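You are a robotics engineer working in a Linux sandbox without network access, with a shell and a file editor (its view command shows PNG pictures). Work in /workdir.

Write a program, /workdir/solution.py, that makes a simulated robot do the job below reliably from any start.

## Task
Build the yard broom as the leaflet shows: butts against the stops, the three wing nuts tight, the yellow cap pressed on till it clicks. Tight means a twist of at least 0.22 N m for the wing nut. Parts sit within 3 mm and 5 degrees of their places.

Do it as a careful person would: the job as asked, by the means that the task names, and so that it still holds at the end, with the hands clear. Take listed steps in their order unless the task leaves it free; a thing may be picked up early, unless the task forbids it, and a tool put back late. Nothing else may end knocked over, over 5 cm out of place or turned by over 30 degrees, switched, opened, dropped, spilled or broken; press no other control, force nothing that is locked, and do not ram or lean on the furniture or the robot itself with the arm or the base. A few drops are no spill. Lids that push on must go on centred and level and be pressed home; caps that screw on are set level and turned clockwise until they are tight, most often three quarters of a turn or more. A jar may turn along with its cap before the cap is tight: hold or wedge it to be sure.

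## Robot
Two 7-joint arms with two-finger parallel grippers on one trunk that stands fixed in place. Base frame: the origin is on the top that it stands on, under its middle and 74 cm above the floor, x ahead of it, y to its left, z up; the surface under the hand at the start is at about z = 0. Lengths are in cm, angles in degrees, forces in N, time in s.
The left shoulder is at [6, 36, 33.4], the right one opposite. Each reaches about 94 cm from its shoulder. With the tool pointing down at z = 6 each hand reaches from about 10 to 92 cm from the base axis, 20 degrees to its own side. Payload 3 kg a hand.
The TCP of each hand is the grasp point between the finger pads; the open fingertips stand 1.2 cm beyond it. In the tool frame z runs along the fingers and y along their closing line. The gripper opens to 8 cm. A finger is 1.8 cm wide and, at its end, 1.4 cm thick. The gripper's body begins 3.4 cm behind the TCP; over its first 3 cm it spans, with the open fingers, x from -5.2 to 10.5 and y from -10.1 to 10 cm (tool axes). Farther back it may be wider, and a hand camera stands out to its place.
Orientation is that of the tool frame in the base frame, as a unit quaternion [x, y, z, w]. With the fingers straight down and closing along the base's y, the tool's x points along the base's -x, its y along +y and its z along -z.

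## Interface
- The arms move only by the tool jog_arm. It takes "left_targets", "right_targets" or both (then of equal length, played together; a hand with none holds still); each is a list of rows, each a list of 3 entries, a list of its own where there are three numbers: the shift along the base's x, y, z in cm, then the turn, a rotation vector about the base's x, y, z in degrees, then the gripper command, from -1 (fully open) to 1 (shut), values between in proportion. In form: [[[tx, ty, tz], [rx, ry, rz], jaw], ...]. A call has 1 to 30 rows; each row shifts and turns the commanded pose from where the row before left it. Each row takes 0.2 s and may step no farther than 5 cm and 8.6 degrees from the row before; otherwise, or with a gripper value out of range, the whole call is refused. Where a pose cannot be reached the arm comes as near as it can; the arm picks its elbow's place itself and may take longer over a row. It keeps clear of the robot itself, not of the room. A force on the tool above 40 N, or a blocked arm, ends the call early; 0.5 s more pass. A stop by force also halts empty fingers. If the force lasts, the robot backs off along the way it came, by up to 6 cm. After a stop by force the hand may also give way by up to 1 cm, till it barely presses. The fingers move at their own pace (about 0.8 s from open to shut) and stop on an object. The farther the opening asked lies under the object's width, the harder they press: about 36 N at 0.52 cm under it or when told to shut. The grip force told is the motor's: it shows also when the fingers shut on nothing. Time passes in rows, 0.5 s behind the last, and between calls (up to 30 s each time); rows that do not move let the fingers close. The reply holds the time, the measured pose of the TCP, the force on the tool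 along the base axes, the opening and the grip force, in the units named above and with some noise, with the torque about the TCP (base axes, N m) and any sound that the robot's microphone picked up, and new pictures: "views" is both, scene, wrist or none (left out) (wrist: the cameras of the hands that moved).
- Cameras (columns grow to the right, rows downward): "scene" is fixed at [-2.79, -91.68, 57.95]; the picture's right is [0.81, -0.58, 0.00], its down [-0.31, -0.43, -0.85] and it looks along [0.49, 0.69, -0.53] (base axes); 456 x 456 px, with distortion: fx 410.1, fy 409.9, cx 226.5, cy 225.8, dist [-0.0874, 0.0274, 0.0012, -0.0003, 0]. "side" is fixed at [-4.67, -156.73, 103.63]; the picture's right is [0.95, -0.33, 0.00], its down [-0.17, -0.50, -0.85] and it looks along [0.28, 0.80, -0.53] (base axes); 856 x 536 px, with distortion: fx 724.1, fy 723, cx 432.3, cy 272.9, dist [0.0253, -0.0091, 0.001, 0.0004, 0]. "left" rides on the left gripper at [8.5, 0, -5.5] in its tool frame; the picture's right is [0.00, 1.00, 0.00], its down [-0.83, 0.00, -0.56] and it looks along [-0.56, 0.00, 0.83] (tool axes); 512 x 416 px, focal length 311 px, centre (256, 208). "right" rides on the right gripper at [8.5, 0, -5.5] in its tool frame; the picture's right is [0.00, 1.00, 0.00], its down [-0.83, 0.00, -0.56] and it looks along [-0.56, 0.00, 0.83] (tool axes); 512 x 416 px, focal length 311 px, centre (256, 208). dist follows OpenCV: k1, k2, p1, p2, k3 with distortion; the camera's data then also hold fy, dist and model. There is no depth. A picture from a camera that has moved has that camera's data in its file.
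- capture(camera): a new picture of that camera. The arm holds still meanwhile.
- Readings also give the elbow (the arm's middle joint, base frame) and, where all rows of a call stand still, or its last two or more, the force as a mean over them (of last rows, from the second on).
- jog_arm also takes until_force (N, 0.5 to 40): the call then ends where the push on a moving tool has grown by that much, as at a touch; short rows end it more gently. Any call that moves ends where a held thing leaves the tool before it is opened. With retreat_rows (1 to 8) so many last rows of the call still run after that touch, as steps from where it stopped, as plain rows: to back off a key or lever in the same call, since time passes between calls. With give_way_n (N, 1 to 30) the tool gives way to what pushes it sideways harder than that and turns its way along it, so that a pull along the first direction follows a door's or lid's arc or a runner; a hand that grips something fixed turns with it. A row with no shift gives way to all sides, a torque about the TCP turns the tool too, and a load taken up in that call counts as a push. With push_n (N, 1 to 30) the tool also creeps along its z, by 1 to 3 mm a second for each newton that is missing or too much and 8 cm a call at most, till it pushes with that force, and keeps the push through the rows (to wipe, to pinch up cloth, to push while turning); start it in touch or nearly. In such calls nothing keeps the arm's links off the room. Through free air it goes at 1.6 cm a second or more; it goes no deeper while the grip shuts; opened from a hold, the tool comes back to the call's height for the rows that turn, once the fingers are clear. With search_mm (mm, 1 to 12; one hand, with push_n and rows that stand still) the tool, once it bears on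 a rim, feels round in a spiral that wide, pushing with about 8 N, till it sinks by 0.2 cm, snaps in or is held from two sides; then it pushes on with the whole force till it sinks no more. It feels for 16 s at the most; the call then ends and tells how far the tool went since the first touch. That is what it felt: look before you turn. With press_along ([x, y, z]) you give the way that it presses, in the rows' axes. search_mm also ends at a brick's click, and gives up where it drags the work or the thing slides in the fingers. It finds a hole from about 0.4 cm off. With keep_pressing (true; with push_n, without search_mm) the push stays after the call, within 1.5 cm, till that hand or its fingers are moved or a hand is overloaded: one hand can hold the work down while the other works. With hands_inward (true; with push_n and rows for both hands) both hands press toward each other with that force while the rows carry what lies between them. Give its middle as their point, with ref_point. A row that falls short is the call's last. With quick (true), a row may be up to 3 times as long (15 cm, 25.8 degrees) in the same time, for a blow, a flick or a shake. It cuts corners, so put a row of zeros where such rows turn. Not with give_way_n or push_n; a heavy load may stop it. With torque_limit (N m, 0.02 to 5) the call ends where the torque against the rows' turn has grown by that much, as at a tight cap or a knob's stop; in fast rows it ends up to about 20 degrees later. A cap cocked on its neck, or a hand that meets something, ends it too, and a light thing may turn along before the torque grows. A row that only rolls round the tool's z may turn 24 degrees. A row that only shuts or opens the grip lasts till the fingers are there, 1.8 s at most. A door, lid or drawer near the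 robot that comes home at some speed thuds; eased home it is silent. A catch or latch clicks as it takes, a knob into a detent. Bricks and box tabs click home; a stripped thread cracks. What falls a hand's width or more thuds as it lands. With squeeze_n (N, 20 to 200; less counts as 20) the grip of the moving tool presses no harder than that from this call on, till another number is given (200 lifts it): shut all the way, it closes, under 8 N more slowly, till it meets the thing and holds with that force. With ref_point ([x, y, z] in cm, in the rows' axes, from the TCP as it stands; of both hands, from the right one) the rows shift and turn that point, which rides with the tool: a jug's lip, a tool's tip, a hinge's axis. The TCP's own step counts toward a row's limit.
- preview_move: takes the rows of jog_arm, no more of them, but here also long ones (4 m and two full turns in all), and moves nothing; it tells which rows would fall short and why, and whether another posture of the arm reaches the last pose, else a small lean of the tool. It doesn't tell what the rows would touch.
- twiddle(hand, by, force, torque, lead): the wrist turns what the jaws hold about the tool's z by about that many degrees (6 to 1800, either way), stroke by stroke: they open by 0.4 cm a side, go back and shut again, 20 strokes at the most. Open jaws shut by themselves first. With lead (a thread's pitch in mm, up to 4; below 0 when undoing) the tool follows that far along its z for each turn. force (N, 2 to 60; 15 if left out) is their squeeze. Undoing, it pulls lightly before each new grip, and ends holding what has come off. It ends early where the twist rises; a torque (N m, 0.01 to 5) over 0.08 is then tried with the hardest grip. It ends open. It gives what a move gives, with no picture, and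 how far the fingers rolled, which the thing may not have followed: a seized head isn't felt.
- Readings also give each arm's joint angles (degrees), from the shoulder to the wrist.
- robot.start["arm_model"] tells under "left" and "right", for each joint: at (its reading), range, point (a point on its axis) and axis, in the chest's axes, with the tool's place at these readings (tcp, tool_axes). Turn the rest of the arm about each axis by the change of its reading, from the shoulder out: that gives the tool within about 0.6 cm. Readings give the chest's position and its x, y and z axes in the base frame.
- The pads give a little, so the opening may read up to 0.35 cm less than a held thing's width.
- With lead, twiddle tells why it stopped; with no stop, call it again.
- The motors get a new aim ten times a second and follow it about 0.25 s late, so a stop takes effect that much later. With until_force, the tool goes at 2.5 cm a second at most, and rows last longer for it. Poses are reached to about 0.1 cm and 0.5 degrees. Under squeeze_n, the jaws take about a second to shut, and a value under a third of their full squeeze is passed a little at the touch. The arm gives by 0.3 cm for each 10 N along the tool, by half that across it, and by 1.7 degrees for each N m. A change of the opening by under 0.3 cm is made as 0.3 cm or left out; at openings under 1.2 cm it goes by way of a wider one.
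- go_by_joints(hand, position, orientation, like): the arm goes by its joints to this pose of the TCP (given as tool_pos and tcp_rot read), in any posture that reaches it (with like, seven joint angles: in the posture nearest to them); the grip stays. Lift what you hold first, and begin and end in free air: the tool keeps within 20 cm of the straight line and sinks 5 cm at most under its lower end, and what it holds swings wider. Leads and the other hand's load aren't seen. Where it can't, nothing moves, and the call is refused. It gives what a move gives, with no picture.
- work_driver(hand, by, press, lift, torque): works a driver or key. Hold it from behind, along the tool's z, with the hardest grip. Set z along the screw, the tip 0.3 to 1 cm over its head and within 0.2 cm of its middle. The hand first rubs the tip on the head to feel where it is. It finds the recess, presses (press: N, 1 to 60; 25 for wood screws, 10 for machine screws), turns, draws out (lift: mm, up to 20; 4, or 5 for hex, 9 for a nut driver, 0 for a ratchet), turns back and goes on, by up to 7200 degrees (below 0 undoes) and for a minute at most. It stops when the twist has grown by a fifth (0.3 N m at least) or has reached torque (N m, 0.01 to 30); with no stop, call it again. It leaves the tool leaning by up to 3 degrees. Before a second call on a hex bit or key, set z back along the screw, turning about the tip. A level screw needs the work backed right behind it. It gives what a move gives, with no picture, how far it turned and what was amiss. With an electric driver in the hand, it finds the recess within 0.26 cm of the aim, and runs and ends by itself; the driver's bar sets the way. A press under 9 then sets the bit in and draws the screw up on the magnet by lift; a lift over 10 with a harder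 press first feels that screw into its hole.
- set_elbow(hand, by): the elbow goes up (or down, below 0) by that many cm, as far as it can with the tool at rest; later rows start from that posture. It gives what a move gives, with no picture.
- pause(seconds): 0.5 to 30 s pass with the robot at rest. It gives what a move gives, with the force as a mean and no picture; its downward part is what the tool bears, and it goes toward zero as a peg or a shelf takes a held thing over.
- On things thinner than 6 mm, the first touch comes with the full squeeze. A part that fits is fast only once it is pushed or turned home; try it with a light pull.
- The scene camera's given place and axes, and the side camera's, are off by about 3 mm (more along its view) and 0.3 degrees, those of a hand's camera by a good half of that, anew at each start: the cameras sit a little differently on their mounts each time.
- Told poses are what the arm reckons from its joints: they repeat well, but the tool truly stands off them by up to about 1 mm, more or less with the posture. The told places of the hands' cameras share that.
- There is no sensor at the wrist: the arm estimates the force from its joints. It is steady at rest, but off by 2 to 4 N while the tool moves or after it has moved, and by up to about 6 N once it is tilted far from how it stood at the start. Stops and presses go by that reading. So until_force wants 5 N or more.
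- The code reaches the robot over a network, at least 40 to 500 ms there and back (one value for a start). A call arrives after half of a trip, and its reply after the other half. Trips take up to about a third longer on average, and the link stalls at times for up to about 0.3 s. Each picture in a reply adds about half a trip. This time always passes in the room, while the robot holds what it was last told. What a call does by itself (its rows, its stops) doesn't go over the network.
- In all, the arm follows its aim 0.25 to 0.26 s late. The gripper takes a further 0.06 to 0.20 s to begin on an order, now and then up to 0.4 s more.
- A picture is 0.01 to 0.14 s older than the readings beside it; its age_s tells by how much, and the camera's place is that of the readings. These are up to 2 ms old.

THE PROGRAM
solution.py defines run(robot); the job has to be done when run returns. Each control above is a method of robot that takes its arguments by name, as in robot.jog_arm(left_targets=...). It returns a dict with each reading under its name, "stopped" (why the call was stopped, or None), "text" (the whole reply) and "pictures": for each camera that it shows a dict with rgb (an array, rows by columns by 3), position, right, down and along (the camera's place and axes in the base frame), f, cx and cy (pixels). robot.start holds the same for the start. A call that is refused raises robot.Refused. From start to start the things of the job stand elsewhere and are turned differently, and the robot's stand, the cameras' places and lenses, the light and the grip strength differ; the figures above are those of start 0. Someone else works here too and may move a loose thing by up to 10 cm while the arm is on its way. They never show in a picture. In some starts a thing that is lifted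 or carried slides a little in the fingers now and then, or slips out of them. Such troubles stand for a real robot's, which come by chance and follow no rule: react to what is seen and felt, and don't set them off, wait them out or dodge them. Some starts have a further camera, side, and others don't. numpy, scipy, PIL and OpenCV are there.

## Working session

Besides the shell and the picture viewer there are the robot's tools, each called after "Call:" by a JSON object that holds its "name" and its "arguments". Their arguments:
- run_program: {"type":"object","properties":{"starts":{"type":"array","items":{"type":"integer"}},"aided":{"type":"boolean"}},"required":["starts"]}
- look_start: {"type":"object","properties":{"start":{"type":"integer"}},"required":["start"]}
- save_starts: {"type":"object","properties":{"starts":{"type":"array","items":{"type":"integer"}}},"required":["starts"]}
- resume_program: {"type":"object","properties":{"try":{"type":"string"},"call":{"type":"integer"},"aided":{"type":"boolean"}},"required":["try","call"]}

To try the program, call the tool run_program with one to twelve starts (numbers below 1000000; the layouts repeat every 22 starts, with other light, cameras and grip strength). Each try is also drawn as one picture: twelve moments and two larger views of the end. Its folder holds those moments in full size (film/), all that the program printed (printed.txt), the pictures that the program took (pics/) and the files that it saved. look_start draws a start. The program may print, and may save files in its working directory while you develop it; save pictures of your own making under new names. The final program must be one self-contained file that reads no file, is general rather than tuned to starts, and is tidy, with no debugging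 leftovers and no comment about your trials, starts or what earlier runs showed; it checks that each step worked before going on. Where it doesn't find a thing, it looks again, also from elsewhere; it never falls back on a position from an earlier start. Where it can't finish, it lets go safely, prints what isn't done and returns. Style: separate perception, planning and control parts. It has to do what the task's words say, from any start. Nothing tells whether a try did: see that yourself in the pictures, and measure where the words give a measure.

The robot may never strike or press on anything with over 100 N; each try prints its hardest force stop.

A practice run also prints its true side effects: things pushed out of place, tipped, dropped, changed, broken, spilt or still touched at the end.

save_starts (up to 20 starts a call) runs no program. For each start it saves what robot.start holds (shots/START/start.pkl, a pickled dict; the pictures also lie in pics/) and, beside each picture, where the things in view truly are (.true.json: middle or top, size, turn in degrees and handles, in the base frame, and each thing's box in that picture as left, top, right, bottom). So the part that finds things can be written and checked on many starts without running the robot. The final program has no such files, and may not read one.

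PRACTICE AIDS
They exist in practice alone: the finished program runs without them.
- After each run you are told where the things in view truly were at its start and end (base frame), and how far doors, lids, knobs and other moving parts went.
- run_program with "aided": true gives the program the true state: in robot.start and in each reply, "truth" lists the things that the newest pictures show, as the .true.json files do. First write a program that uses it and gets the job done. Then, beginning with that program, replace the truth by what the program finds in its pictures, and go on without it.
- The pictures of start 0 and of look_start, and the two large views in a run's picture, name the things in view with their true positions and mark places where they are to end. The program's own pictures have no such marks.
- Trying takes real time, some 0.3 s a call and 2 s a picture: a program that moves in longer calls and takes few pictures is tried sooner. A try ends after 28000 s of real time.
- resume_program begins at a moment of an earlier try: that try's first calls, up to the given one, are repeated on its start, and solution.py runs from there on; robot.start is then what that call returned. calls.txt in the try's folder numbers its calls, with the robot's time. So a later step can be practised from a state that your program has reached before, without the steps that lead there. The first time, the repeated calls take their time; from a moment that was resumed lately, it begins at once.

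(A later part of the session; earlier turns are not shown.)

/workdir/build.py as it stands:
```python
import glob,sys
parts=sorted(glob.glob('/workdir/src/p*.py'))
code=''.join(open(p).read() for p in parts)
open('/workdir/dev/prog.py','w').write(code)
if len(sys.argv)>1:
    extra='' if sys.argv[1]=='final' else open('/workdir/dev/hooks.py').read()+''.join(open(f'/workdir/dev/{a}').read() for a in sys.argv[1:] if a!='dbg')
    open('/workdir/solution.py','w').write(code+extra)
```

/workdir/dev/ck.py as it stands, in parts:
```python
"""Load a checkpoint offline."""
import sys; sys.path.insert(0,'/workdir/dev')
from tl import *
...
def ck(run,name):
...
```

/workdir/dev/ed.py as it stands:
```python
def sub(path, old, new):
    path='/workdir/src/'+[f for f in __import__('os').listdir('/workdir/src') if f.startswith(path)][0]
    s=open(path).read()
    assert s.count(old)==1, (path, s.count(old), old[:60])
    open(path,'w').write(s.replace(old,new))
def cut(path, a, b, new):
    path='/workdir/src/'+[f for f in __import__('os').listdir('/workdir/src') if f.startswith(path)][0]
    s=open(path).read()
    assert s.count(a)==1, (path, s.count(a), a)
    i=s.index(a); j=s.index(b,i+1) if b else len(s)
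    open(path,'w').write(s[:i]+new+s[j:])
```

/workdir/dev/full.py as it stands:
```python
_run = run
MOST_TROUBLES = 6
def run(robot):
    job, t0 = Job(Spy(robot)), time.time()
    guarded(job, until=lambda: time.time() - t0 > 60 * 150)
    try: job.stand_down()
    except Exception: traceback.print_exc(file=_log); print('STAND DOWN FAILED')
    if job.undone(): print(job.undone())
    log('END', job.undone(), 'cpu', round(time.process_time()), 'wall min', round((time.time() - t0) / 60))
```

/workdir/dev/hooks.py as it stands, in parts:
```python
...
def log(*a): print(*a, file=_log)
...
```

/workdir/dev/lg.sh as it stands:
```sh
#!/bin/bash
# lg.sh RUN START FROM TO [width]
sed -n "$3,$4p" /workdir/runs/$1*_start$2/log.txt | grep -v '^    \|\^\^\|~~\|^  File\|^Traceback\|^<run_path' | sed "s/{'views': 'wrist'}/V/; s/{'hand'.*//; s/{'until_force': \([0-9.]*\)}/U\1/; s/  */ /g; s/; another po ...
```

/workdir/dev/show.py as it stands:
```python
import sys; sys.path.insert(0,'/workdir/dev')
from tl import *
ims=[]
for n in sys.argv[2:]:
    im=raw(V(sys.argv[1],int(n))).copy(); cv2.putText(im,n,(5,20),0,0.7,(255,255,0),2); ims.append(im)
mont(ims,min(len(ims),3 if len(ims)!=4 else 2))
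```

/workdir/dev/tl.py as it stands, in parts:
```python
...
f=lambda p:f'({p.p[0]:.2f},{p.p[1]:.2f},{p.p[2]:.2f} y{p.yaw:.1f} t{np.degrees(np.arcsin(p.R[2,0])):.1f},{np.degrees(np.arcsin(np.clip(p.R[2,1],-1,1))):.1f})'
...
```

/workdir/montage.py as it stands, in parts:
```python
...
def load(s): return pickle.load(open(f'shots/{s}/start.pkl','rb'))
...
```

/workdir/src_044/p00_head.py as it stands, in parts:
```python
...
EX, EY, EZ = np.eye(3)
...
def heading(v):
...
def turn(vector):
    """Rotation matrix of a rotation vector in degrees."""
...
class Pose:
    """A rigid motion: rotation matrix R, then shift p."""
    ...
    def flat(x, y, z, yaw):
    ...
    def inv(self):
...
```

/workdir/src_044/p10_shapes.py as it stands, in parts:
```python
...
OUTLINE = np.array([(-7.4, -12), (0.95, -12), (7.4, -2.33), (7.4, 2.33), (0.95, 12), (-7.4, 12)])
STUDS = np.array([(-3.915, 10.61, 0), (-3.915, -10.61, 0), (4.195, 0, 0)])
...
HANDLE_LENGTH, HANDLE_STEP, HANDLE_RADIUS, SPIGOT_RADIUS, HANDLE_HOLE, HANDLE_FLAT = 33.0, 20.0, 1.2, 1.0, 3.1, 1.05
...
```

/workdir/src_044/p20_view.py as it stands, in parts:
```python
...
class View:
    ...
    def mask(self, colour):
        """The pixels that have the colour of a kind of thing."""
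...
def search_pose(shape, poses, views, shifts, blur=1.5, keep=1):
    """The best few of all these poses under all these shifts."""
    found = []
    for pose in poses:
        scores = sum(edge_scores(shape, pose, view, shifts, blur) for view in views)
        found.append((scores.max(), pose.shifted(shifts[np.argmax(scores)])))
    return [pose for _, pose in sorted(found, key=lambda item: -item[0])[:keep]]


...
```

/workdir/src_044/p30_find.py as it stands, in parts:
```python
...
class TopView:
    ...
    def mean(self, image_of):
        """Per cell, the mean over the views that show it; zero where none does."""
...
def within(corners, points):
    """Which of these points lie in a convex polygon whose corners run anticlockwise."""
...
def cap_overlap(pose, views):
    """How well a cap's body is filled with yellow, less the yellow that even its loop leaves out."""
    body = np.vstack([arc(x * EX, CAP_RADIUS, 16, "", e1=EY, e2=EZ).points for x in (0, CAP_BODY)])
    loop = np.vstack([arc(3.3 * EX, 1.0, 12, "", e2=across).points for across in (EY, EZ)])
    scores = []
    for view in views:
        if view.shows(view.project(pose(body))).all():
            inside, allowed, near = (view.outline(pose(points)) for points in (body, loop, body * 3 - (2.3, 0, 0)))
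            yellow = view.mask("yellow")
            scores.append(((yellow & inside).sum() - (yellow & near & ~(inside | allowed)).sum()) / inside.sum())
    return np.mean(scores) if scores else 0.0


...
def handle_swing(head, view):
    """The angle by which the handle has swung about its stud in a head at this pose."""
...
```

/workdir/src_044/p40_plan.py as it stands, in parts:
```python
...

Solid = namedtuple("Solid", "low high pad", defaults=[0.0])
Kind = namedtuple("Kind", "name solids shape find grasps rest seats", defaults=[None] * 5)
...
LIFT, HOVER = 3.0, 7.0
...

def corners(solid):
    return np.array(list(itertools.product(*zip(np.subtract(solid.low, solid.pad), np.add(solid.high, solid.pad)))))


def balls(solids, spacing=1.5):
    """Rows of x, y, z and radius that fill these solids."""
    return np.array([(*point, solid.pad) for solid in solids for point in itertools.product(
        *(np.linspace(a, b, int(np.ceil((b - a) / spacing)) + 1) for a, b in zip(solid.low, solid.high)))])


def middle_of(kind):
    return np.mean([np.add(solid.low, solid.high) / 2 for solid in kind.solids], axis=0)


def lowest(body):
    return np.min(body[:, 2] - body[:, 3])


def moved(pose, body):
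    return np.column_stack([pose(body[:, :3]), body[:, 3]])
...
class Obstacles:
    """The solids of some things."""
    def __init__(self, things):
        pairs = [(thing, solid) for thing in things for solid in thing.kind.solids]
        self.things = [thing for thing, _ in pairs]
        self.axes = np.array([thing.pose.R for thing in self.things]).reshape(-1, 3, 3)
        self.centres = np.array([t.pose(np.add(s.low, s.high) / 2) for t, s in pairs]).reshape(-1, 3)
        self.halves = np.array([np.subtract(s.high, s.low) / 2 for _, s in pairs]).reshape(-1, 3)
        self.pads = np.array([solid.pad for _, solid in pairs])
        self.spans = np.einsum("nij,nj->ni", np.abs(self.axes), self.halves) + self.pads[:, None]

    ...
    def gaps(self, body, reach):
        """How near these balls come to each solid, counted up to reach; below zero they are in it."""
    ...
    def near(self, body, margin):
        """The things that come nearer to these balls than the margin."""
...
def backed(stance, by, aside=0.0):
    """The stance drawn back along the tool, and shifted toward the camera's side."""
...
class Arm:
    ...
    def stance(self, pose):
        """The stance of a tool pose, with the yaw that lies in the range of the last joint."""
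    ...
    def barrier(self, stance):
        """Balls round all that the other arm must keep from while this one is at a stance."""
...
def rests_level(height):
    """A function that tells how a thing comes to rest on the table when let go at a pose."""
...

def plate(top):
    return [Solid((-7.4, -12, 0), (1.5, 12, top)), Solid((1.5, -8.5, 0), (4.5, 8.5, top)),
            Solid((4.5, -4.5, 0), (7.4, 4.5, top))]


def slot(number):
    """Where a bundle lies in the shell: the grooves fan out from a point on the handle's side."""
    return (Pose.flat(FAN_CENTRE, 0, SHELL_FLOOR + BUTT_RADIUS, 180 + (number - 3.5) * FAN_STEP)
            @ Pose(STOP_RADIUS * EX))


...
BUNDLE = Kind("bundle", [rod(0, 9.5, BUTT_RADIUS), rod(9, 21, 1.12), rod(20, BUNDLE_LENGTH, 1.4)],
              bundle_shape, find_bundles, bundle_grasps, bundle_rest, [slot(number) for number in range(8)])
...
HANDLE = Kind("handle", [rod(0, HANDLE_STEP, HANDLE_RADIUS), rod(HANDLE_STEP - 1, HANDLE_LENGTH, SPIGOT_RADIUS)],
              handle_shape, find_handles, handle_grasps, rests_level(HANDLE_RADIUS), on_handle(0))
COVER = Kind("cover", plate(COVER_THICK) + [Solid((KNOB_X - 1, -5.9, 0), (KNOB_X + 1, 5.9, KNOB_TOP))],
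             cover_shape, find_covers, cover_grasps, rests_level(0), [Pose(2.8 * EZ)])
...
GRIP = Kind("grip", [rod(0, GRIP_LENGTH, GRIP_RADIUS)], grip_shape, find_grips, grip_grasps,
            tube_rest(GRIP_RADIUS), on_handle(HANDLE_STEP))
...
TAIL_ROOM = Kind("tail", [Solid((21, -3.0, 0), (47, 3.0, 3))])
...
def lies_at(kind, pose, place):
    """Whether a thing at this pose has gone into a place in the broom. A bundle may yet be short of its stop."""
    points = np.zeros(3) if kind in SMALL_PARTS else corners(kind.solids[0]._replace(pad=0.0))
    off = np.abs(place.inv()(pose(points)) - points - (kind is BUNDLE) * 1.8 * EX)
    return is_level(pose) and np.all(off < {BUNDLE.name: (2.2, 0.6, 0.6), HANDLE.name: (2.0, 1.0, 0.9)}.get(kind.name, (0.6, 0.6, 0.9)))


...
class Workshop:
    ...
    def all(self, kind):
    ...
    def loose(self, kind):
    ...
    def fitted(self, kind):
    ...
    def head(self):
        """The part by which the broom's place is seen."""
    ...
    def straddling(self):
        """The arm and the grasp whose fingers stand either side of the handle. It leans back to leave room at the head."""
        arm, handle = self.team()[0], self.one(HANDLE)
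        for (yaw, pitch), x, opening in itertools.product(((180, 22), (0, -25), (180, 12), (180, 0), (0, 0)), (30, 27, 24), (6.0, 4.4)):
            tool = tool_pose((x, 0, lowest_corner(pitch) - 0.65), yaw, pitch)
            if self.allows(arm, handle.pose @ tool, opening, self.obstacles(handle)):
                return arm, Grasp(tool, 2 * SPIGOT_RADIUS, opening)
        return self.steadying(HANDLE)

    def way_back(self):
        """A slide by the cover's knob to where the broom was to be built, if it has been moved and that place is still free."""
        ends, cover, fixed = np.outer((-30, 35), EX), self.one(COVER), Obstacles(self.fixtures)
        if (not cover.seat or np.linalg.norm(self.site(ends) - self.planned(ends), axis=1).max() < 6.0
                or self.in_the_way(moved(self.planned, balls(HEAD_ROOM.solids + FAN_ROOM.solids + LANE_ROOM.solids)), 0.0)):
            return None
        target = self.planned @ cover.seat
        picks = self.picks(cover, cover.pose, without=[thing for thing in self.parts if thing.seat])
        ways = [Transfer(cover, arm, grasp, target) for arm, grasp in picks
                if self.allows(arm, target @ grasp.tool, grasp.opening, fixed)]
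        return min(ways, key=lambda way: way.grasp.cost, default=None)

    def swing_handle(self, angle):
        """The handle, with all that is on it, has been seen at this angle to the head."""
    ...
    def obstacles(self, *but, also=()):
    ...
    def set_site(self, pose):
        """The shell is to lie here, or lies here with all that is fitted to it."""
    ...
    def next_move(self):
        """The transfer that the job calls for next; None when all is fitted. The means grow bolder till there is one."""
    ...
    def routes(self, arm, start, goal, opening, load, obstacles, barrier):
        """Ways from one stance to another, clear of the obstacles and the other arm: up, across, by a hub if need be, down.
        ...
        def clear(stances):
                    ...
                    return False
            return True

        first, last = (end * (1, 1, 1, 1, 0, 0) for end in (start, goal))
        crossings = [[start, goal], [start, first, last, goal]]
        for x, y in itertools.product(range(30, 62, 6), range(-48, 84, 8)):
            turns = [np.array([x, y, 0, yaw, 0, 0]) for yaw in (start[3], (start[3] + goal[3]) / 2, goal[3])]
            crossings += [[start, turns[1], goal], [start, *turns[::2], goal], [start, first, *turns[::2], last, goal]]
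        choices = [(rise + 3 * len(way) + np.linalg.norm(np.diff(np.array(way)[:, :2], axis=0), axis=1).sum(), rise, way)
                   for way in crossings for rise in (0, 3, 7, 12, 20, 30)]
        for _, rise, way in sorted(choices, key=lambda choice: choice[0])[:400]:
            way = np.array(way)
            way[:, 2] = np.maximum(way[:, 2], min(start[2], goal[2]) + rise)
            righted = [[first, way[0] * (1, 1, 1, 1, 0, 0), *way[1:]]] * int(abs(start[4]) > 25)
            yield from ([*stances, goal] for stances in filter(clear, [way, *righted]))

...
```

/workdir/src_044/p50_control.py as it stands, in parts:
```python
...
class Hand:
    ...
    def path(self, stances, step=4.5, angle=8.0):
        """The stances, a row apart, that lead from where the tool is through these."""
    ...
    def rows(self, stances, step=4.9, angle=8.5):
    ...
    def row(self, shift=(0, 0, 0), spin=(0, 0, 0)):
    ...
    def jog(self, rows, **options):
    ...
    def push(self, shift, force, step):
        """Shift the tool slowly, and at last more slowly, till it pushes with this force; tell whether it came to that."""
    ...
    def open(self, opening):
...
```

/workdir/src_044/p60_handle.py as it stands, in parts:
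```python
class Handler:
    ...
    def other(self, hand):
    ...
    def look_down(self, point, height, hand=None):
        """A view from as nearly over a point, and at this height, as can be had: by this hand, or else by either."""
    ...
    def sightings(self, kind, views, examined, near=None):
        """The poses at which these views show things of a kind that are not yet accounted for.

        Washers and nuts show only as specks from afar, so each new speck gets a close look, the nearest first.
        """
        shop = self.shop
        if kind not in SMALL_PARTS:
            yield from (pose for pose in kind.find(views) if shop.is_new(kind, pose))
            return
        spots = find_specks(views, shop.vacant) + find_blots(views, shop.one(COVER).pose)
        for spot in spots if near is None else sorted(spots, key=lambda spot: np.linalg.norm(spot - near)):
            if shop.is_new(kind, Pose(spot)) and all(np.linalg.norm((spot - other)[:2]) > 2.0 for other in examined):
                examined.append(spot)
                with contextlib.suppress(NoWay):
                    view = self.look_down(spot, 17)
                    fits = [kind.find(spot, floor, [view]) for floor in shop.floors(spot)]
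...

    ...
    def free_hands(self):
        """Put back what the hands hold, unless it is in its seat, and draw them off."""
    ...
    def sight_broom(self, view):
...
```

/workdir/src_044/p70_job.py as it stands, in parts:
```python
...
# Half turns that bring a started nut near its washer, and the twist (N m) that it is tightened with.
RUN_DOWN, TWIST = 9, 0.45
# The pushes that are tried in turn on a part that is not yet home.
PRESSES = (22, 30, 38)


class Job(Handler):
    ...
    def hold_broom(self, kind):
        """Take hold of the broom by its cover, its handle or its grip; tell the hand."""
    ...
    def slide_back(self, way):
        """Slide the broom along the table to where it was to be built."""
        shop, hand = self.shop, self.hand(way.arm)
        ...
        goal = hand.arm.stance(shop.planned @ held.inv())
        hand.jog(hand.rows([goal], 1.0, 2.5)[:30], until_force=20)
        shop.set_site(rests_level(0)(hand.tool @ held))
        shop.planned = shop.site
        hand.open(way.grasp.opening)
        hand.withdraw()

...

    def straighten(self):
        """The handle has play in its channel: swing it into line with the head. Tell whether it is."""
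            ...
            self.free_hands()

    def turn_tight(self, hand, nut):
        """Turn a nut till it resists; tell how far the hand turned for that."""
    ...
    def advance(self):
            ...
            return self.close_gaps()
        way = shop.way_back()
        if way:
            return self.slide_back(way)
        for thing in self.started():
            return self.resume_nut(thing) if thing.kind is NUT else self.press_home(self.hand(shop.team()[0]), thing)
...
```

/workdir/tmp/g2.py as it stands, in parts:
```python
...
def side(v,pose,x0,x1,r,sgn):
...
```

```bash
cd /workdir && bash dev/lg.sh 044 66 1780 1843 150 | grep -v "^ #.*\(L1\|R1\) .* V" | tail -32; grep -n -A30 "^ASKEW" runs/044_start83/log.txt | grep "ASKEW\|until_force': 15" | cut -c1-150
```

```text
 #1505 2538.9 L1 [31.54 3.83 11.77] [29.5 0.1 -0.3] F[ 0.7 -1. 0.2] Mz-0.06 w3.78 e0 
refit cover (33.63,0.32,2.80 y-60.3 t0.0,0.0) -> (33.67,0.47,2.70 y-60.0 t0.3,0.1) 0.96 1.0
 #1507 2541.3 L2 [31.61 3.94 7.58] [30.2 0. 0.1] F[1.1 0.1 1. ] Mz0.09 w3.78 e1 
 #1508 2543.9 L9 [31.56 3.94 4.68] [30.2 -0. 0. ] F[ 0.4 -1.4 1.2] Mz0.02 w3.78 e1 U8.0 
 #1509 2545.2 L1 [31.55 3.94 4.68] [30.2 -0. 0. ] F[ 0.3 -1.4 1.4] Mz0.02 w1.98 e1 
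width 1.98 expected 2.0
 #1511 2549.5 R14 [ 47.47 -22.85 8.72] [-59.5 0.1 0.1] F[-1.7 -1.3 -2.1] Mz0.0 w4.58 e-2 
refit grip (44.39,-17.70,1.65 y-59.3 t0.0,0.0) -> (44.30,-17.75,1.65 y-58.8 t0.0,0.0) 0.69 0.39
 #1513 2551.8 R2 [ 47.46 -22.85 4.8 ] [-59. 0.1 0.1] F[-0.7 0.1 -0.8] Mz0.25 w4.58 e-3 
 #1514 2554.3 R9 [ 47.47 -22.84 1.75] [-59. 0.1 0.1] F[-0.5 -1.2 -1.3] Mz-0.02 w4.58 e-3 U8.0 
 #1515 2556.2 R1 [ 47.46 -22.83 1.75] [-59. 0.1 0.1] F[-0.5 -1.1 -1.4] Mz-0.01 w2.88 e-3 
width 2.88 expected 2.94
 #1516 2557.6 R2 [ 47.3 -22.98 1.77] [-59.1 0. 0.2] F[3.1 0.5 0.5] Mz0.0 w2.88 e-3 U15 
 #1517 2558.7 R2 [ 47.26 -23. 1.74] [-59. -0.1 0.2] F[2.6 0. 0.2] Mz0.05 w2.88 e-3 
 #1518 2559.7 L1 [31.53 3.93 4.68] [29.8 -0.1 0. ] F[-0.9 -2.4 1.9] Mz-0.35 w1.98 e1 
 #1519 2560.8 L1 [31.63 3.96 4.64] [30.4 -0.1 0. ] F[-0.5 -2.1 1. ] Mz-0.01 w3.18 e1 
 #1520 2562.4 L4 [31.55 3.98 11.63] [30.4 -0.1 0. ] F[ 1.6 -2.1 0.7] Mz-0.05 w3.18 e0 
 #1521 2563.4 R1 [ 47.24 -22.98 1.76] [-58.8 0.1 0.1] F[ 0.6 -0.1 -0.3] Mz0.08 w2.88 e-3 
 #1522 2564.5 R1 [ 47.24 -22.98 1.76] [-58.8 0.1 0.1] F[ 0.1 0.1 -1.3] Mz0.16 w4.08 e-3 
 #1523 2566.2 R4 [ 47.13 -22.99 8.73] [-58.8 0.1 0.2] F[-0.8 0.5 -3.4] Mz-0.14 w4.08 e-2 
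 #1525 2567.9 L3 [35.67 11.96 11.6 ] [24.1 -0.3 0.1] F[ 1.2 -3.1 0.6] Mz0.04 w3.18 e-0 
 #1526 2570.0 L3 [41.86 24.03 11.61] [15.3 0.5 0.1] F[ 0.4 -1.3 0.1] Mz0.0 w3.18 e0 
 #1527 2571.9 go_by_joints L0 [41.87 24.03 11.6 ] [15.4 0.5 0.1] F[ 1. -0.7 0.8] Mz-0.02 w3.18 e0 
 #1528 2573.3 L3 [44.86 30.15 23.82] [ 7.3 -0.1 0. ] F[ 0.4 -1.4 0.5] Mz0.0 w3.18 e1 
 #1529 2574.4 go_by_joints L0 [44.87 30.12 23.79] [ 7.5 -0.1 0.1] F[ 0.7 -1.2 0.9] Mz0.0 w3.18 e0 
 #1530 2576.6 L3 [47.85 36.07 35.99] [-0.1 0.2 -0.3] F[ 1.3 -0.8 0.2] Mz-0.12 w3.18 e2 
 #1531 2577.7 go_by_joints L0 [47.89 36.01 35.91] [-0.1 0.2 -0.2] F[ 1.6 -0.6 0.2] Mz0.02 w3.18 e0 
 #1532 2578.7 L1 [47.87 36.08 36.04] [-0.1 0.2 -0.3] F[ 1.8 -1.2 1.5] Mz0.02 w3.18 e0 
 #1534 2582.1 R10 [44.32 -7.15 25.98] [ 1.1 -20.2 -0.1] F[-0.5 -0.5 -2.1] Mz0.18 w8.0 e-1 
 #1535 2583.8 go_by_joints R0 [44.38 -7.2 25.99] [ 0.9 -20. -0.1] F[-0.5 0.2 -2.7] Mz0.01 w8.0 e0 
refit cover (33.67,0.47,2.80 y-60.0 t0.0,0.0) -> (33.57,0.34,2.69 y-60.5 t0.2,-0.0) 0.99 1.0
ASKEW 0.5716255726404142
1001:ASKEW -0.9849520795415287
1019-  #720 1233.7 L2 [39.   47.47  1.92] [-86.5   0.4   0.1] F[-1.4 -2.2  0.2] Mz0.06 w1.89 e-4 {'until_force': 15}  
1033:ASKEW -0.5096971429291557
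1051-  #751 1286.8 L2 [38.68 47.47  1.92] [-85.9   0.5   0.1] F[-2.4 -0.2 -0.7] Mz0.1 w1.86 e-6 {'until_force': 15}  
1065:ASKEW -0.08069735649795007
1331:ASKEW 0.5625487188958118
1349-  #1022 1754.1 L1 [40.41 43.5   1.73] [91.6  0.2 -0.2] F[-2.8 -0.2  1.6] Mz-0.05 w2.85 e1 {'until_force': 15}  
1362:ASKEW 0.5757333929734614
1379-  #1051 1801.7 L2 [40.45 43.58  1.72] [91.8  0.1 -0.1] F[-3.6 -0.8  1.1] Mz-0.13 w2.85 e2 {'until_force': 15}  
1393:ASKEW 0.3678635190453292
```

```bash
cd /workdir && cat > tmp/e1.py <<'EOF'
import sys; sys.path.insert(0,'/workdir/dev')
from ed import *
# 9
sub('p30','''            yellow = view.mask("yellow")
            scores.append(((yellow & inside).sum() - (yellow & near & ~(inside | allowed)).sum()) / inside.sum())''',
'''            yellow = view.mask("yellow")
            filled, stray = np.count_nonzero(yellow & inside), np.count_nonzero(yellow & near & ~(inside | allowed))
            scores.append((filled - stray) / inside.sum())''')
# 3
sub('p40','''Solid = namedtuple("Solid", "low high pad", defaults=[0.0])''',
'''# A solid is a box with a pad round it, in a thing's axes turned by yaw.
Solid = namedtuple("Solid", "low high pad yaw", defaults=[0.0, 0.0])''')
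cut('p40','def corners(solid):','def lowest(body):','''def corners(solid):
    return np.array(list(itertools.product(*zip(solid.low, solid.high))))


def balls(solids, spacing=1.5):
    """Rows of x, y, z and radius that fill these solids."""
    return np.array([(*turn(solid.yaw * EZ) @ point, solid.pad) for solid in solids for point in itertools.product(
        *(np.linspace(a, b, int(np.ceil((b - a) / spacing)) + 1) for a, b in zip(solid.low, solid.high)))])


def centre_of(solid):
    return Pose.flat(0, 0, 0, solid.yaw) @ Pose(np.add(solid.low, solid.high) / 2)


def middle_of(kind):
    return np.mean([centre_of(solid).p for solid in kind.solids], axis=0)


''')
sub('p40','''corners(kind.solids[0]._replace(pad=0.0))''','''corners(kind.solids[0])''')
sub('p40','''        self.axes = np.array([thing.pose.R for thing in self.things]).reshape(-1, 3, 3)
        self.centres = np.array([t.pose(np.add(s.low, s.high) / 2) for t, s in pairs]).reshape(-1, 3)
''','''        frames = [thing.pose @ centre_of(solid) for thing, solid in pairs]
        self.axes = np.array([frame.R for frame in frames]).reshape(-1, 3, 3)
        self.centres = np.array([frame.p for frame in frames]).reshape(-1, 3)
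''')
cut('p40','def plate(top):','def slot(number):','''def plate(top):
    """The outline of shell and cover: two straight boxes, and one along each slanting side."""
    solids = [Solid((-7.4, -12, 0), (0.95, 12, top)), Solid((0.95, -2.33, 0), (7.4, 2.33, top))]
    for a, b in (OUTLINE[1:3], OUTLINE[3:5]):
        start, end = np.array([a, b]) @ turn(heading(b - a) * EZ)[:2, :2]
        solids.append(Solid((*start, 0), (end[0], end[1] + 5.4, top), yaw=heading(b - a)))
    return solids


''')
# 1
sub('p40','(30, 27, 24), (6.0, 4.4)):','(30, 27, 24), (3.2,)):')
sub('p40','''        for (yaw, pitch), x, opening in itertools.product(((180, 22), (0, -25), (180, 12), (180, 0), (0, 0)), (30, 27, 24), (3.2,)):
''','''        opening = 2 * SPIGOT_RADIUS + 1.1
        for (yaw, pitch), x in itertools.product(((180, 22), (0, -25), (180, 12), (180, 0), (0, 0)), (30, 27, 24)):
''')
sub('p40','''    def way_back(self):
        """A slide by the cover's knob to where the broom was to be built, if it has been moved and that place is still free."""''',
'''    def way_back(self, slack):
        """A slide by the cover's knob to where the broom was to be built, if it is this far off and that place is free."""''')
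sub('p40','.max() < 6.0\n                or self.in_the_way','.max() < slack\n                or self.in_the_way')
sub('p40','''        found = []
        for number in np.argsort(costs)[:min(1500, np.sum(costs < 40))]:
            pose = Pose(origins[number], axes[number])
            cost = sum(2.0 if thing.kind is BUNDLE else 1.0 for thing in loose.near(moved(pose, head), 1.0))
''','''        found, fixed, tail = [], Obstacles(self.fixtures), balls(TAIL_ROOM.solids, 3.0)
        for number in np.argsort(costs)[:min(1500, np.sum(costs < 40))]:
            pose = Pose(origins[number], axes[number])
            cost = sum(2.0 if thing.kind is BUNDLE else 1.0 for thing in loose.near(moved(pose, head), 1.0))
            cost += 1.5 * (3.0 - fixed.gaps(moved(pose, tail), 3.0).min())
''')
cut('p70','        hand.jog(hand.rows([goal], 1.0, 2.5)[:30], until_force=20)','        hand.open(way.grasp.opening)','''        hand.jog(hand.rows([goal], 1.0, 2.5)[:30], until_force=20)
        shop.set_site(rests_level(0)(hand.tool @ held))
        if hand.stopped:
            shop.planned = shop.site
''')
sub('p70','''        way = shop.way_back()
        if way:
            return self.slide_back(way)
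''','''        way = shop.way_back(1.5 if self.tight and shop.loose(GRIP) else 6.0)
        if way:
            return self.slide_back(way)
''')
# 2
cut('p70','    def straighten(self):','    def turn_tight(','''    def straighten(self, aim=0.0):
        """The handle has play in its channel: swing it to this angle with the head. Tell whether it is near that.

        The arms give, the more so once the handle is clamped, so what one push has not brought about is added to the next.
        """
        shop, off, swing_by = self.shop, 0.0, 0.0
        for attempt in range(6):
            view = self.look_down(shop.site(9 * EX), 34)
            self.sight_broom(view)
            before, off = off, handle_swing(shop.site, view) - aim
            log('ASKEW', off + aim)
            shop.swing_handle(off + aim)
            if abs(off) < 0.35 or attempt == 5:
                return abs(off) < 0.5
            swing_by = 0.9 * off + (swing_by - before + off) * (before * off > 0)
            self.hold_broom(COVER)
            hand = self.hold_broom(GRIP if shop.fitted(GRIP) else HANDLE)
            lever = (hand.tool.p - shop.site(STUDS[2])) * (1, 1, 0)
            hand.push(np.cross(EZ, lever) * -np.radians(swing_by), 15, 0.15)
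            hand.jog([hand.row()] * 2)
            self.free_hands()

''')
sub('p70','''        shop = self.shop
        self.straighten()
        arm, grasp = shop.straddling()''','''        shop = self.shop
        self.straighten(-TWIST_SWING)
        arm, grasp = shop.straddling()''')
sub('p70','''RUN_DOWN, TWIST = 9, 0.45
''','''RUN_DOWN, TWIST = 9, 0.45
# The angle by which that twist swings the handle in the head.
TWIST_SWING = 0.3
''')
# 5
sub('p40','''        choices = [(rise + 3 * len(way) + np.linalg.norm(np.diff(np.array(way)[:, :2], axis=0), axis=1).sum(), rise, way)
                   for way in crossings for rise in (0, 3, 7, 12, 20, 30)]
        for _, rise, way in sorted(choices, key=lambda choice: choice[0])[:400]:
''','''        rises = {0, 3, 7, 12, 20, 30, abs(start[2] - goal[2])}
        choices = [(min(rise, 14) + rise / 10 + 3 * len(way) + np.linalg.norm(np.diff(np.array(way)[:, :2], axis=0), axis=1).sum(),
                    rise, way) for way in crossings for rise in rises]
        for _, rise, way in sorted(choices, key=lambda choice: choice[0])[:900]:
''')
EOF
python3 tmp/e1.py && python3 build.py full.py && tail -32 runs/044_start84/log.txt | grep -v '^    \|\^\^\|~~' | cut -c1-160 | tail -14; cat > tmp/t84.py <<'EOF'
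import sys; sys.path.insert(0,'/workdir/dev')
from ck import *
j=ck('044_start84','fail'); s=j.shop
for h in j.hands: print(h.side,h.stance,h.load and h.load.kind.name,h.opening)
print('; '.join(t.kind.name+f(t.pose)+('LOST' if t.lost else '') for t in s.parts+s.fixtures[4:] if not t.seat))
EOF
python3 tmp/t84.py; grep -n "^NEXT\|^TROUBLE" runs/044_start84/log.txt | tail -8 | cut -c1-200
```

```text
<run_path>.NoWay: the right hand has no clear way

During handling of the above exception, another exception occurred:

Traceback (most recent call last):
  File "solution.py", line 3049, in guarded
  File "solution.py", line 2950, in work
<run_path>.Trouble: the right hand has no clear way
== checkpoint fail at call 473
  #474 783.3 L1 [26.63 60.55 42.02] [49.8 -0.2  0.2] F[-3.3 -0.5  1.3] Mz-0.13 w8.0 e-0   
  #475 784.1 L1 [26.63 60.55 42.02] [49.8 -0.2  0.2] F[-3.4 -0.6  1.3] Mz-0.12 w8.0 e-0   
  #476 785.1 R1 [ 26.55 -60.57  42.01] [-49.8  -0.1  -0.2] F[-0.9 -3.6  1.3] Mz0.01 w3.35 e5   
  #477 786.1 R1 [ 26.56 -60.57  42.06] [-49.8  -0.1  -0.2] F[ 0.1 -3.   1.3] Mz0.05 w4.56 e5   
END ['3 washer to fit', '3 wing nut to fit', '1 grip to fit', '1 cap to fit', 'wing nuts to tighten', 'handle to set straight'] cpu 124 wall min 24
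left [26.61  60.403 42.011 49.799 -0.16   0.2  ] None 8.0
right [ 26.49  -60.54   41.937 -49.798  -0.056  -0.152] None 3.4
washer(55.99,14.06,0.20 y-14.3 t0.0,0.0); washer(46.18,52.15,1.90 y0.7 t0.0,0.0); washer(46.12,57.15,1.90 y0.7 t0.0,0.0); grip(29.56,60.37,1.48 y75.4 t0.0,0.0); cap(57.48,25.49,1.40 y-133.7 t0.0,0.0); wing nut(61.46,46.81,0.70 y-43.3 t-0.0,90.0); wing nut(46.56,33.57,0.80 y-179.9 t0.0,0.0); wing nut(57.96,35.63,0.70 y12.9 t-0.0,90.0); tray(48.96,45.68,-0.00 y0.7 t0.0,0.0); leaflet(65.71,34.61,0.00 y2.5 t58.0,0.0); wall(0.00,92.61,0.00 y90.0 t0.0,0.0); other work(-0.00,-21.18,-0.00 y0.0 t0.0,0.0)
754:NEXT washer right IN [55.99 14.06  1.32 15.71 -0.    0.  ] [ 27.12  21.84   4.62 116.56  -0.     0.  ] (27.12,21.84,3.50 y86.6 t0.0,0.0)
755:TROUBLE the right hand has no clear way
788:NEXT washer right IN [55.99 14.06  1.32 45.71 -0.    0.  ] [ 27.12  21.84   4.62 146.56  -0.     0.  ] (27.12,21.84,3.50 y86.6 t0.0,0.0)
789:TROUBLE the right hand has no clear way
822:NEXT washer right IN [55.99 14.06  1.32 75.71 -0.    0.  ] [ 27.12  21.84   4.62 176.56  -0.     0.  ] (27.12,21.84,3.50 y86.6 t0.0,0.0)
823:TROUBLE the right hand has no clear way
856:NEXT washer right IN [ 55.99  14.06   1.32 135.71  -0.     0.  ] [ 27.12  21.84   4.62 236.56  -0.     0.  ] (27.12,21.84,3.50 y86.6 t0.0,0.0)
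857:TROUBLE the right hand has no clear way
```

```bash
cd /workdir && cat > tmp/t84.py <<'EOF'
import sys; sys.path.insert(0,'/workdir/dev')
from ck import *
j=ck('044_start84','fail'); s=j.shop; s.refused.clear()
t=time.time(); [s.obstacles() for _ in range(100)]; print('obst ms',(time.time()-t)*10)
way=s.next_move(); h=j.hand(way.arm); o=j.other(h)
goal=h.arm.stance(way.thing.pose@way.grasp.tool); g=backed(goal,HOVER,way.grasp.peek); print(g)
t=time.time()
for r in itertools.islice(s.routes(h.arm,h.stance,g,3.4,None,s.obstacles(),o.arm.barrier(o.stance)),3): print(np.round(r,0).tolist(), round(time.time()-t,1))
print('done',time.time()-t)
print(np.round(balls(plate(0.6))[:,:2].max(0),2), all(within(OUTLINE*1.001,balls(plate(0.6))[:,:3])))
EOF
python3 tmp/t84.py
```

```text
obst ms 2.917468547821045
[ 61.803  12.581   8.32  -14.294   0.      0.   ]
[[26.0, -61.0, 42.0, -50.0, -0.0, -0.0], [62.0, 13.0, 28.0, -14.0, 0.0, 0.0], [62.0, 13.0, 8.0, -14.0, 0.0, 0.0]] 1.2
[[26.0, -61.0, 42.0, -50.0, -0.0, -0.0], [60.0, 8.0, 28.0, -32.0, 0.0, 0.0], [62.0, 13.0, 28.0, -14.0, 0.0, 0.0], [62.0, 13.0, 8.0, -14.0, 0.0, 0.0]] 1.6
[[26.0, -61.0, 42.0, -50.0, -0.0, -0.0], [54.0, 0.0, 28.0, -32.0, 0.0, 0.0], [62.0, 13.0, 28.0, -14.0, 0.0, 0.0], [62.0, 13.0, 8.0, -14.0, 0.0, 0.0]] 1.6
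done 1.6035048961639404
[ 7.4 12. ] True
```

```bash
cd /workdir && cat > tmp/e2.py <<'EOF'
import sys; sys.path.insert(0,'/workdir/dev')
from ed import *
cut('p40','        frames = [thing.pose @ centre_of(solid)','        self.pads = np.array(','''        low, high, origins = np.reshape([(s.low, s.high, t.pose.p) for t, s in pairs], (-1, 3, 3)).transpose(1, 0, 2)
        self.axes = np.reshape([t.pose.R @ turn(s.yaw * EZ) if s.yaw else t.pose.R for t, s in pairs], (-1, 3, 3))
        self.centres = origins + np.einsum("nij,nj->ni", self.axes, (low + high) / 2)
        self.halves = (high - low) / 2
''')
cut('p40','def balls(solids','def lowest(body):','''def balls(solids, spacing=1.5):
    """Rows of x, y, z and radius that fill these solids."""
    return np.vstack([moved(Pose.flat(0, 0, 0, solid.yaw), np.array(list(itertools.product(
        *(np.linspace(a, b, int(np.ceil((b - a) / spacing)) + 1) for a, b in zip(solid.low, solid.high)), [solid.pad]))))
        for solid in solids])


def middle_of(kind):
    return np.mean([np.add(solid.low, solid.high) / 2 for solid in kind.solids if not solid.yaw], axis=0)


''')
EOF
python3 tmp/e2.py && python3 build.py full.py && cat >> tmp/t84.py <<'EOF'
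for yaw in (15.7,45.7,75.7,135.7):
    g=backed(np.array([55.99,14.06,1.32,yaw,0,0]),HOVER,-6.0); t=time.time()
    r=next(s.routes(h.arm,h.stance,g,3.4,None,s.obstacles(),o.arm.barrier(o.stance)),None); print(yaw, None if r is None else np.round(r,0).tolist(), round(time.time()-t,1))
EOF
python3 tmp/t84.py; python3 tmp/why.py 044_start80 washer | tail -8 | cut -c1-250; cat > tmp/t80.py <<'EOF'
import sys; sys.path.insert(0,'/workdir/dev')
from ck import *
j=ck('044_start80','fail'); s=j.shop; s.refused.clear()
t=time.time(); way=s.next_move(); print(way.thing.kind.name, way.grasp.opening, way.arm.stance(way.thing.pose@way.grasp.tool), f(s.site.inv()@way.thing.pose), f(s.site.inv()@way.target), time.time()-t)
EOF
python3 tmp/t80.py
```

```text
obst ms 0.28293609619140625
[ 61.803  12.581   8.32  -14.294   0.      0.   ]
[[26.0, -61.0, 42.0, -50.0, -0.0, -0.0], [62.0, 13.0, 28.0, -14.0, 0.0, 0.0], [62.0, 13.0, 8.0, -14.0, 0.0, 0.0]] 1.2
[[26.0, -61.0, 42.0, -50.0, -0.0, -0.0], [60.0, 8.0, 28.0, -32.0, 0.0, 0.0], [62.0, 13.0, 28.0, -14.0, 0.0, 0.0], [62.0, 13.0, 8.0, -14.0, 0.0, 0.0]] 1.6
[[26.0, -61.0, 42.0, -50.0, -0.0, -0.0], [54.0, 0.0, 28.0, -32.0, 0.0, 0.0], [62.0, 13.0, 28.0, -14.0, 0.0, 0.0], [62.0, 13.0, 8.0, -14.0, 0.0, 0.0]] 1.6
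done 1.6007697582244873
[ 7.4 12. ] True
15.7 [[26.0, -61.0, 42.0, -50.0, -0.0, -0.0], [62.0, 16.0, 28.0, 16.0, 0.0, 0.0], [62.0, 16.0, 8.0, 16.0, 0.0, 0.0]] 1.4
45.7 None 4.3
75.7 [[26.0, -61.0, 42.0, -50.0, -0.0, -0.0], [57.0, 20.0, 28.0, 76.0, 0.0, 0.0], [57.0, 20.0, 8.0, 76.0, 0.0, 0.0]] 2.2
135.7 [[26.0, -61.0, 42.0, -50.0, -0.0, -0.0], [52.0, 18.0, 28.0, 136.0, 0.0, 0.0], [52.0, 18.0, 8.0, 136.0, 0.0, 0.0]] 2.1
site (39.15,15.44,0.00 y93.8 t0.0,0.0) planned (39.00,16.00,0.00 y94.0 t0.0,0.0) team left
washer(42.18,23.52,0.20 y0.0 t0.0,0.0); grip(75.28,53.87,1.47 y-164.5 t0.0,0.0); cap(59.06,15.82,1.40 y-120.3 t0.0,0.0); wing nut(18.09,5.53,0.00 y-170.8 t0.0,0.0); wing nut(60.88,33.15,0.70 y111.6 t-0.0,90.0); wing nut(50.44,27.09,0.80 y179.8 t0.0,0
washer (42.18,23.52,0.20 y0.0 t0.0,0.0) pinned False
   left {'hit:shell hit:cover': 4, 'low hit:shell hit:cover': 2, 'hit:handle': 2, 'low hit:shell hit:handle': 4, 'hit:shell hit:handle': 5, 'low ease-0.6 hit:shell hit:handle': 1, 'ease-4.5 hit:shell hit:handle': 1, 'low ease-6.4 hit:shell hit:handle
   right {'hit:shell hit:cover': 4, 'low hit:shell hit:cover': 3, 'hit:handle': 2, 'low hit:shell hit:handle': 6, 'hit:shell hit:handle': 4, 'low hit:handle hit:cover': 1, 'ease-2.1 hit:shell hit:handle': 1, 'low ease-4.2 hit:shell hit:handle': 1, 'e
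washer 0.0 [  42.177   23.523    1.399 -120.      -0.       0.   ] (7.87,-3.56,0.20 y-93.8 t0.0,0.0) (11.19,-5.78,0.20 y-93.8 t0.0,0.0) 3.7114675045013428
```

```bash
cd /workdir && grep -n "^NEXT\|^TROUBLE\|^found\|^speck" runs/044_start87/log.txt | tail -22 | cut -c1-170; ls runs/044_start87/v05[0-3]* | xargs -n1 basename | tr '\n' ' '; python3 dev/show.py 044_start87 513 516
```

```text
1647:speck [48.55 25.5   1.  ] [('(47.49,24.16,1.59 y-150.0 t-39.4,-1.3)', np.float64(0.53)), ('(47.42,24.14,0.84 y-149.9 t-35.0,-1.0)', np.float64(0.51))]
1652:speck [28.75 10.8   1.  ] [('(29.76,11.97,0.82 y-149.9 t-42.6,1.3)', np.float64(0.14)), ('(30.29,11.37,4.35 y-150.0 t-35.8,0.6)', np.float64(0.61))]
1667:speck [53.8  27.82  1.  ] [('(52.94,27.90,1.55 y-29.8 t-44.7,2.5)', np.float64(0.16))]
1672:speck [50.8  28.47  1.  ] [('(52.09,29.60,1.53 y60.0 t-41.8,-0.7)', np.float64(0.19))]
1677:speck [ 39.1  -21.63   1.  ] [('(39.10,-21.63,0.20 y0.0 t0.0,0.0)', 0.0), ('(38.61,-20.26,3.30 y-180.0 t-40.2,0.7)', np.float64(0.05))]
1684:speck [52.3  46.17  1.  ] [('(53.38,47.40,1.61 y-90.0 t-40.3,0.2)', np.float64(0.07))]
1687:speck [52.9  49.47  1.  ] [('(53.57,48.09,1.00 y0.0 t0.0,0.0)', np.float64(0.11)), ('(52.84,48.03,0.88 y90.0 t-41.1,0.7)', np.float64(0.32))]
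1690:speck [69.4  49.77  1.  ] [('(69.40,49.77,0.20 y0.0 t0.0,0.0)', 0.0)]
1699:speck [76.8  59.97  1.  ] [('(76.80,59.97,0.20 y0.0 t0.0,0.0)', 0.0)]
1710:speck [61.5 44.8  1. ] [('(61.54,44.72,1.90 y0.0 t0.0,0.0)', np.float64(0.11))]
1719:speck [ 30.09 -19.7    1.  ] [('(29.97,-18.31,0.79 y-180.0 t-38.8,-1.7)', np.float64(0.2)), ('(29.98,-18.46,3.30 y-30.0 t-41.5,-0.9)', np.float64(0.23))]
1726:speck [66.69 57.7   1.  ] [('(67.91,58.52,0.81 y-120.0 t-39.8,0.2)', np.float64(0.01))]
1729:speck [66.39 61.6   1.  ] [('(66.39,61.60,0.20 y0.0 t0.0,0.0)', 0.0)]
1734:speck [78.09 63.7   1.  ] [('(76.81,62.81,0.78 y30.0 t-40.1,-0.0)', np.float64(0.0))]
1737:speck [40.29 72.7   1.  ] [('(39.49,73.14,0.77 y-150.0 t-41.5,1.2)', np.float64(0.15))]
1743:speck [36.29  8.94  3.7 ] [('(35.50,7.71,3.27 y-0.0 t-42.0,-0.3)', np.float64(0.09)), ('(36.56,7.65,4.18 y90.0 t-40.4,0.8)', np.float64(0.18))]
1748:speck [34.03 10.7   3.7 ] [('(35.36,11.59,4.24 y-150.0 t-39.8,-0.1)', np.float64(0.03))]
1751:speck [33.03  8.9   3.7 ] [('(32.66,7.61,3.03 y180.0 t-24.8,-0.6)', np.float64(0.13)), ('(32.60,7.52,3.92 y150.0 t-24.1,-1.1)', np.float64(0.15))]
1756:speck [30.13  9.    1.  ] [('(31.30,7.61,0.73 y-90.0 t-40.6,-0.7)', np.float64(0.07)), ('(31.05,7.66,2.70 y0.0 t0.0,0.0)', np.float64(0.06)), ('(31.41,7.67,4.20 y-0.
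1761:speck [40.93 75.3   1.  ] [('(39.89,74.25,0.78 y120.0 t-42.8,0.2)', np.float64(0.38))]
1768:speck [54.3 47.4  1. ] [('(52.82,47.83,1.90 y0.0 t0.0,0.0)', np.float64(0.95))]
1769:TROUBLE a washer is not to be found
v0513.pkl v0516.pkl v0519.pkl v0522.pkl v0529.pkl v0536.pkl 
```

View /workdir/tmp/m.png

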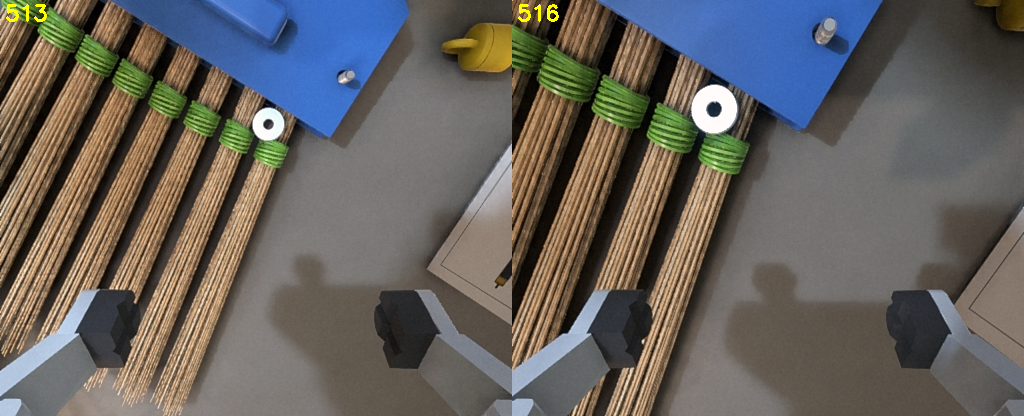

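```bash
cd /workdir && for f in runs/04[0-4]*/log.txt runs/03[5-9]*/log.txt; do grep -n "^TROUBLE the \(washer\|wing nut\) \(slipped\|is not in the fingers\|has slid\)" $f | while IFS=: read n rest; do echo "== $(basename $(dirname $f)) $n $rest"; head -$n $f | grep "^NEXT" | tail -1 | cut -c1-120; head -$n $f | grep "^  #" | tail -1 | cut -c1-90; tail -n +$n $f | grep "^found" | head -1; done; done 2>/dev/null | sed 's/  */ /g' | head -90
```

```text
== 043_start59 966 TROUBLE the washer slipped out of the fingers
NEXT washer left IN [53.2 21.86 2.8 -2.69 -0. 0. ] [41.32 1.37 4.4 10.03 -0. 0. ] (41.32,1.37,3.50 y10.0 t
 #695 1094.2 L3 [41.11 1.32 6.94] [10.4 0.1 -0. ] F[-0.8 -1.3 -0.1] Mz-0.01 w0.0 e3 s
found washer (42.63,1.70,3.60 y0.0 t0.0,0.0)
== 043_start59 1018 TROUBLE the washer has slid in the fingers
NEXT washer left IN [42.63 1.7 4.72 -0. -0. 0. ] [41.38 1.58 4.62 10.54 -0. 0. ] (41.38,1.58,3.50 y10.5 t
 #723 1129.4 L1 [41.21 1.37 6.82] [10.6 -0. 0. ] F[-2.5 -1.4 -2.4] Mz0.05 w1.94 e3 {'
== 043_start62 847 TROUBLE the washer slipped out of the fingers
NEXT washer left IN [46.2 57.25 2.8 0.29 -0. 0. ] [ 37.89 19.27 4.4 -120.62 -0. 0. ] (37.89,19.27
 #564 1016.9 L18 [42.97 44.98 10.11] [-33.9 -0.2 0.3] F[-2.3 0.9 1.7] Mz-0.03 w0.0 e
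found washer (40.32,48.84,0.20 y0.0 t0.0,0.0)
== 043_start62 1015 TROUBLE the wing nut slipped out of the fingers
NEXT wing nut left aside [59.24 33.84 1.52 12.41 20. -0. ] [ 56.21 11.59 2.18 -62.59 -48. 0. ] (56.16,11.70,
 #673 1202.3 L4 [57.9 33.48 8.22] [10.6 19.9 0. ] F[-3. 0.2 -0.9] Mz-0.13 w0.0 e-2 
found wing nut (58.23,33.61,0.70 y-88.1 t-0.0,90.0)
== 044_start80 682 TROUBLE the washer slipped out of the fingers
NEXT washer left IN [ 50.32 36.26 2.8 -180.16 -0. 0. ] [ 28.78 10.83 4.4 -86.32 -0. 0. ] (28.78
 #456 926.5 L14 [39.22 19.52 10.27] [-131.3 -0. 0.3] F[-0.7 1. 0.3] Mz-0.02 w0.0
found washer (42.18,23.52,0.20 y0.0 t0.0,0.0)
== 044_start81 943 TROUBLE the wing nut has slid in the fingers
NEXT wing nut right IN [52.47 7.74 2.15 -3.42 -0. 0. ] [ 21.51 8.68 4.85 -16.24 -0. 0. ] (21.51,8.68,3.5
 #689 956.5 R1 [21.4 8.48 7.26] [-153.9 0.1 0.1] F[0.6 1.2 1.5] Mz0.15 w1.3 e8 {
== 044_start85 809 TROUBLE the washer slipped out of the fingers
NEXT washer left IN [50.32 46.12 2.8 -0.42 -0. 0. ] [ 39.09 19.54 4.4 -115.74 -0. 0. ] (39.09,19.54
 #531 922.0 L17 [36.58 14.57 10.75] [-113.8 -0.1 -0.4] F[-0.1 0.5 -0.9] Mz-0.01 w0.0
found washer (40.51,18.52,3.60 y0.0 t0.0,0.0)
== 044_start85 944 TROUBLE the wing nut has slid in the fingers
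NEXT wing nut left IN [ 56.48 56.3 1.35 -59.72 -0. 0. ] [ 28.87 10.77 4.85 -115.82 -0. 0. ] (28.
 #617 1078.8 L1 [28.84 10.68 7.14] [-2.9 -0.1 0.2] F[-0.9 -0.8 -0.3] Mz0.17 w1.3 e1 {'v
found cap (61.12,11.82,1.40 y63.3 t0.0,0.0)
== 044_start87 764 TROUBLE the washer slipped out of the fingers
NEXT washer left IN [52.2 42.91 2.8 -5.64 -0. 0. ] [ 51.43 11.72 4.4 -119.5 -0. 0. ] (51.43,11.72
 #504 889.9 L17 [48.46 6.3 10.77] [-119.4 0.2 0.3] F[ 3.1 0.2 -1.4] Mz0.21 w0.0 
```

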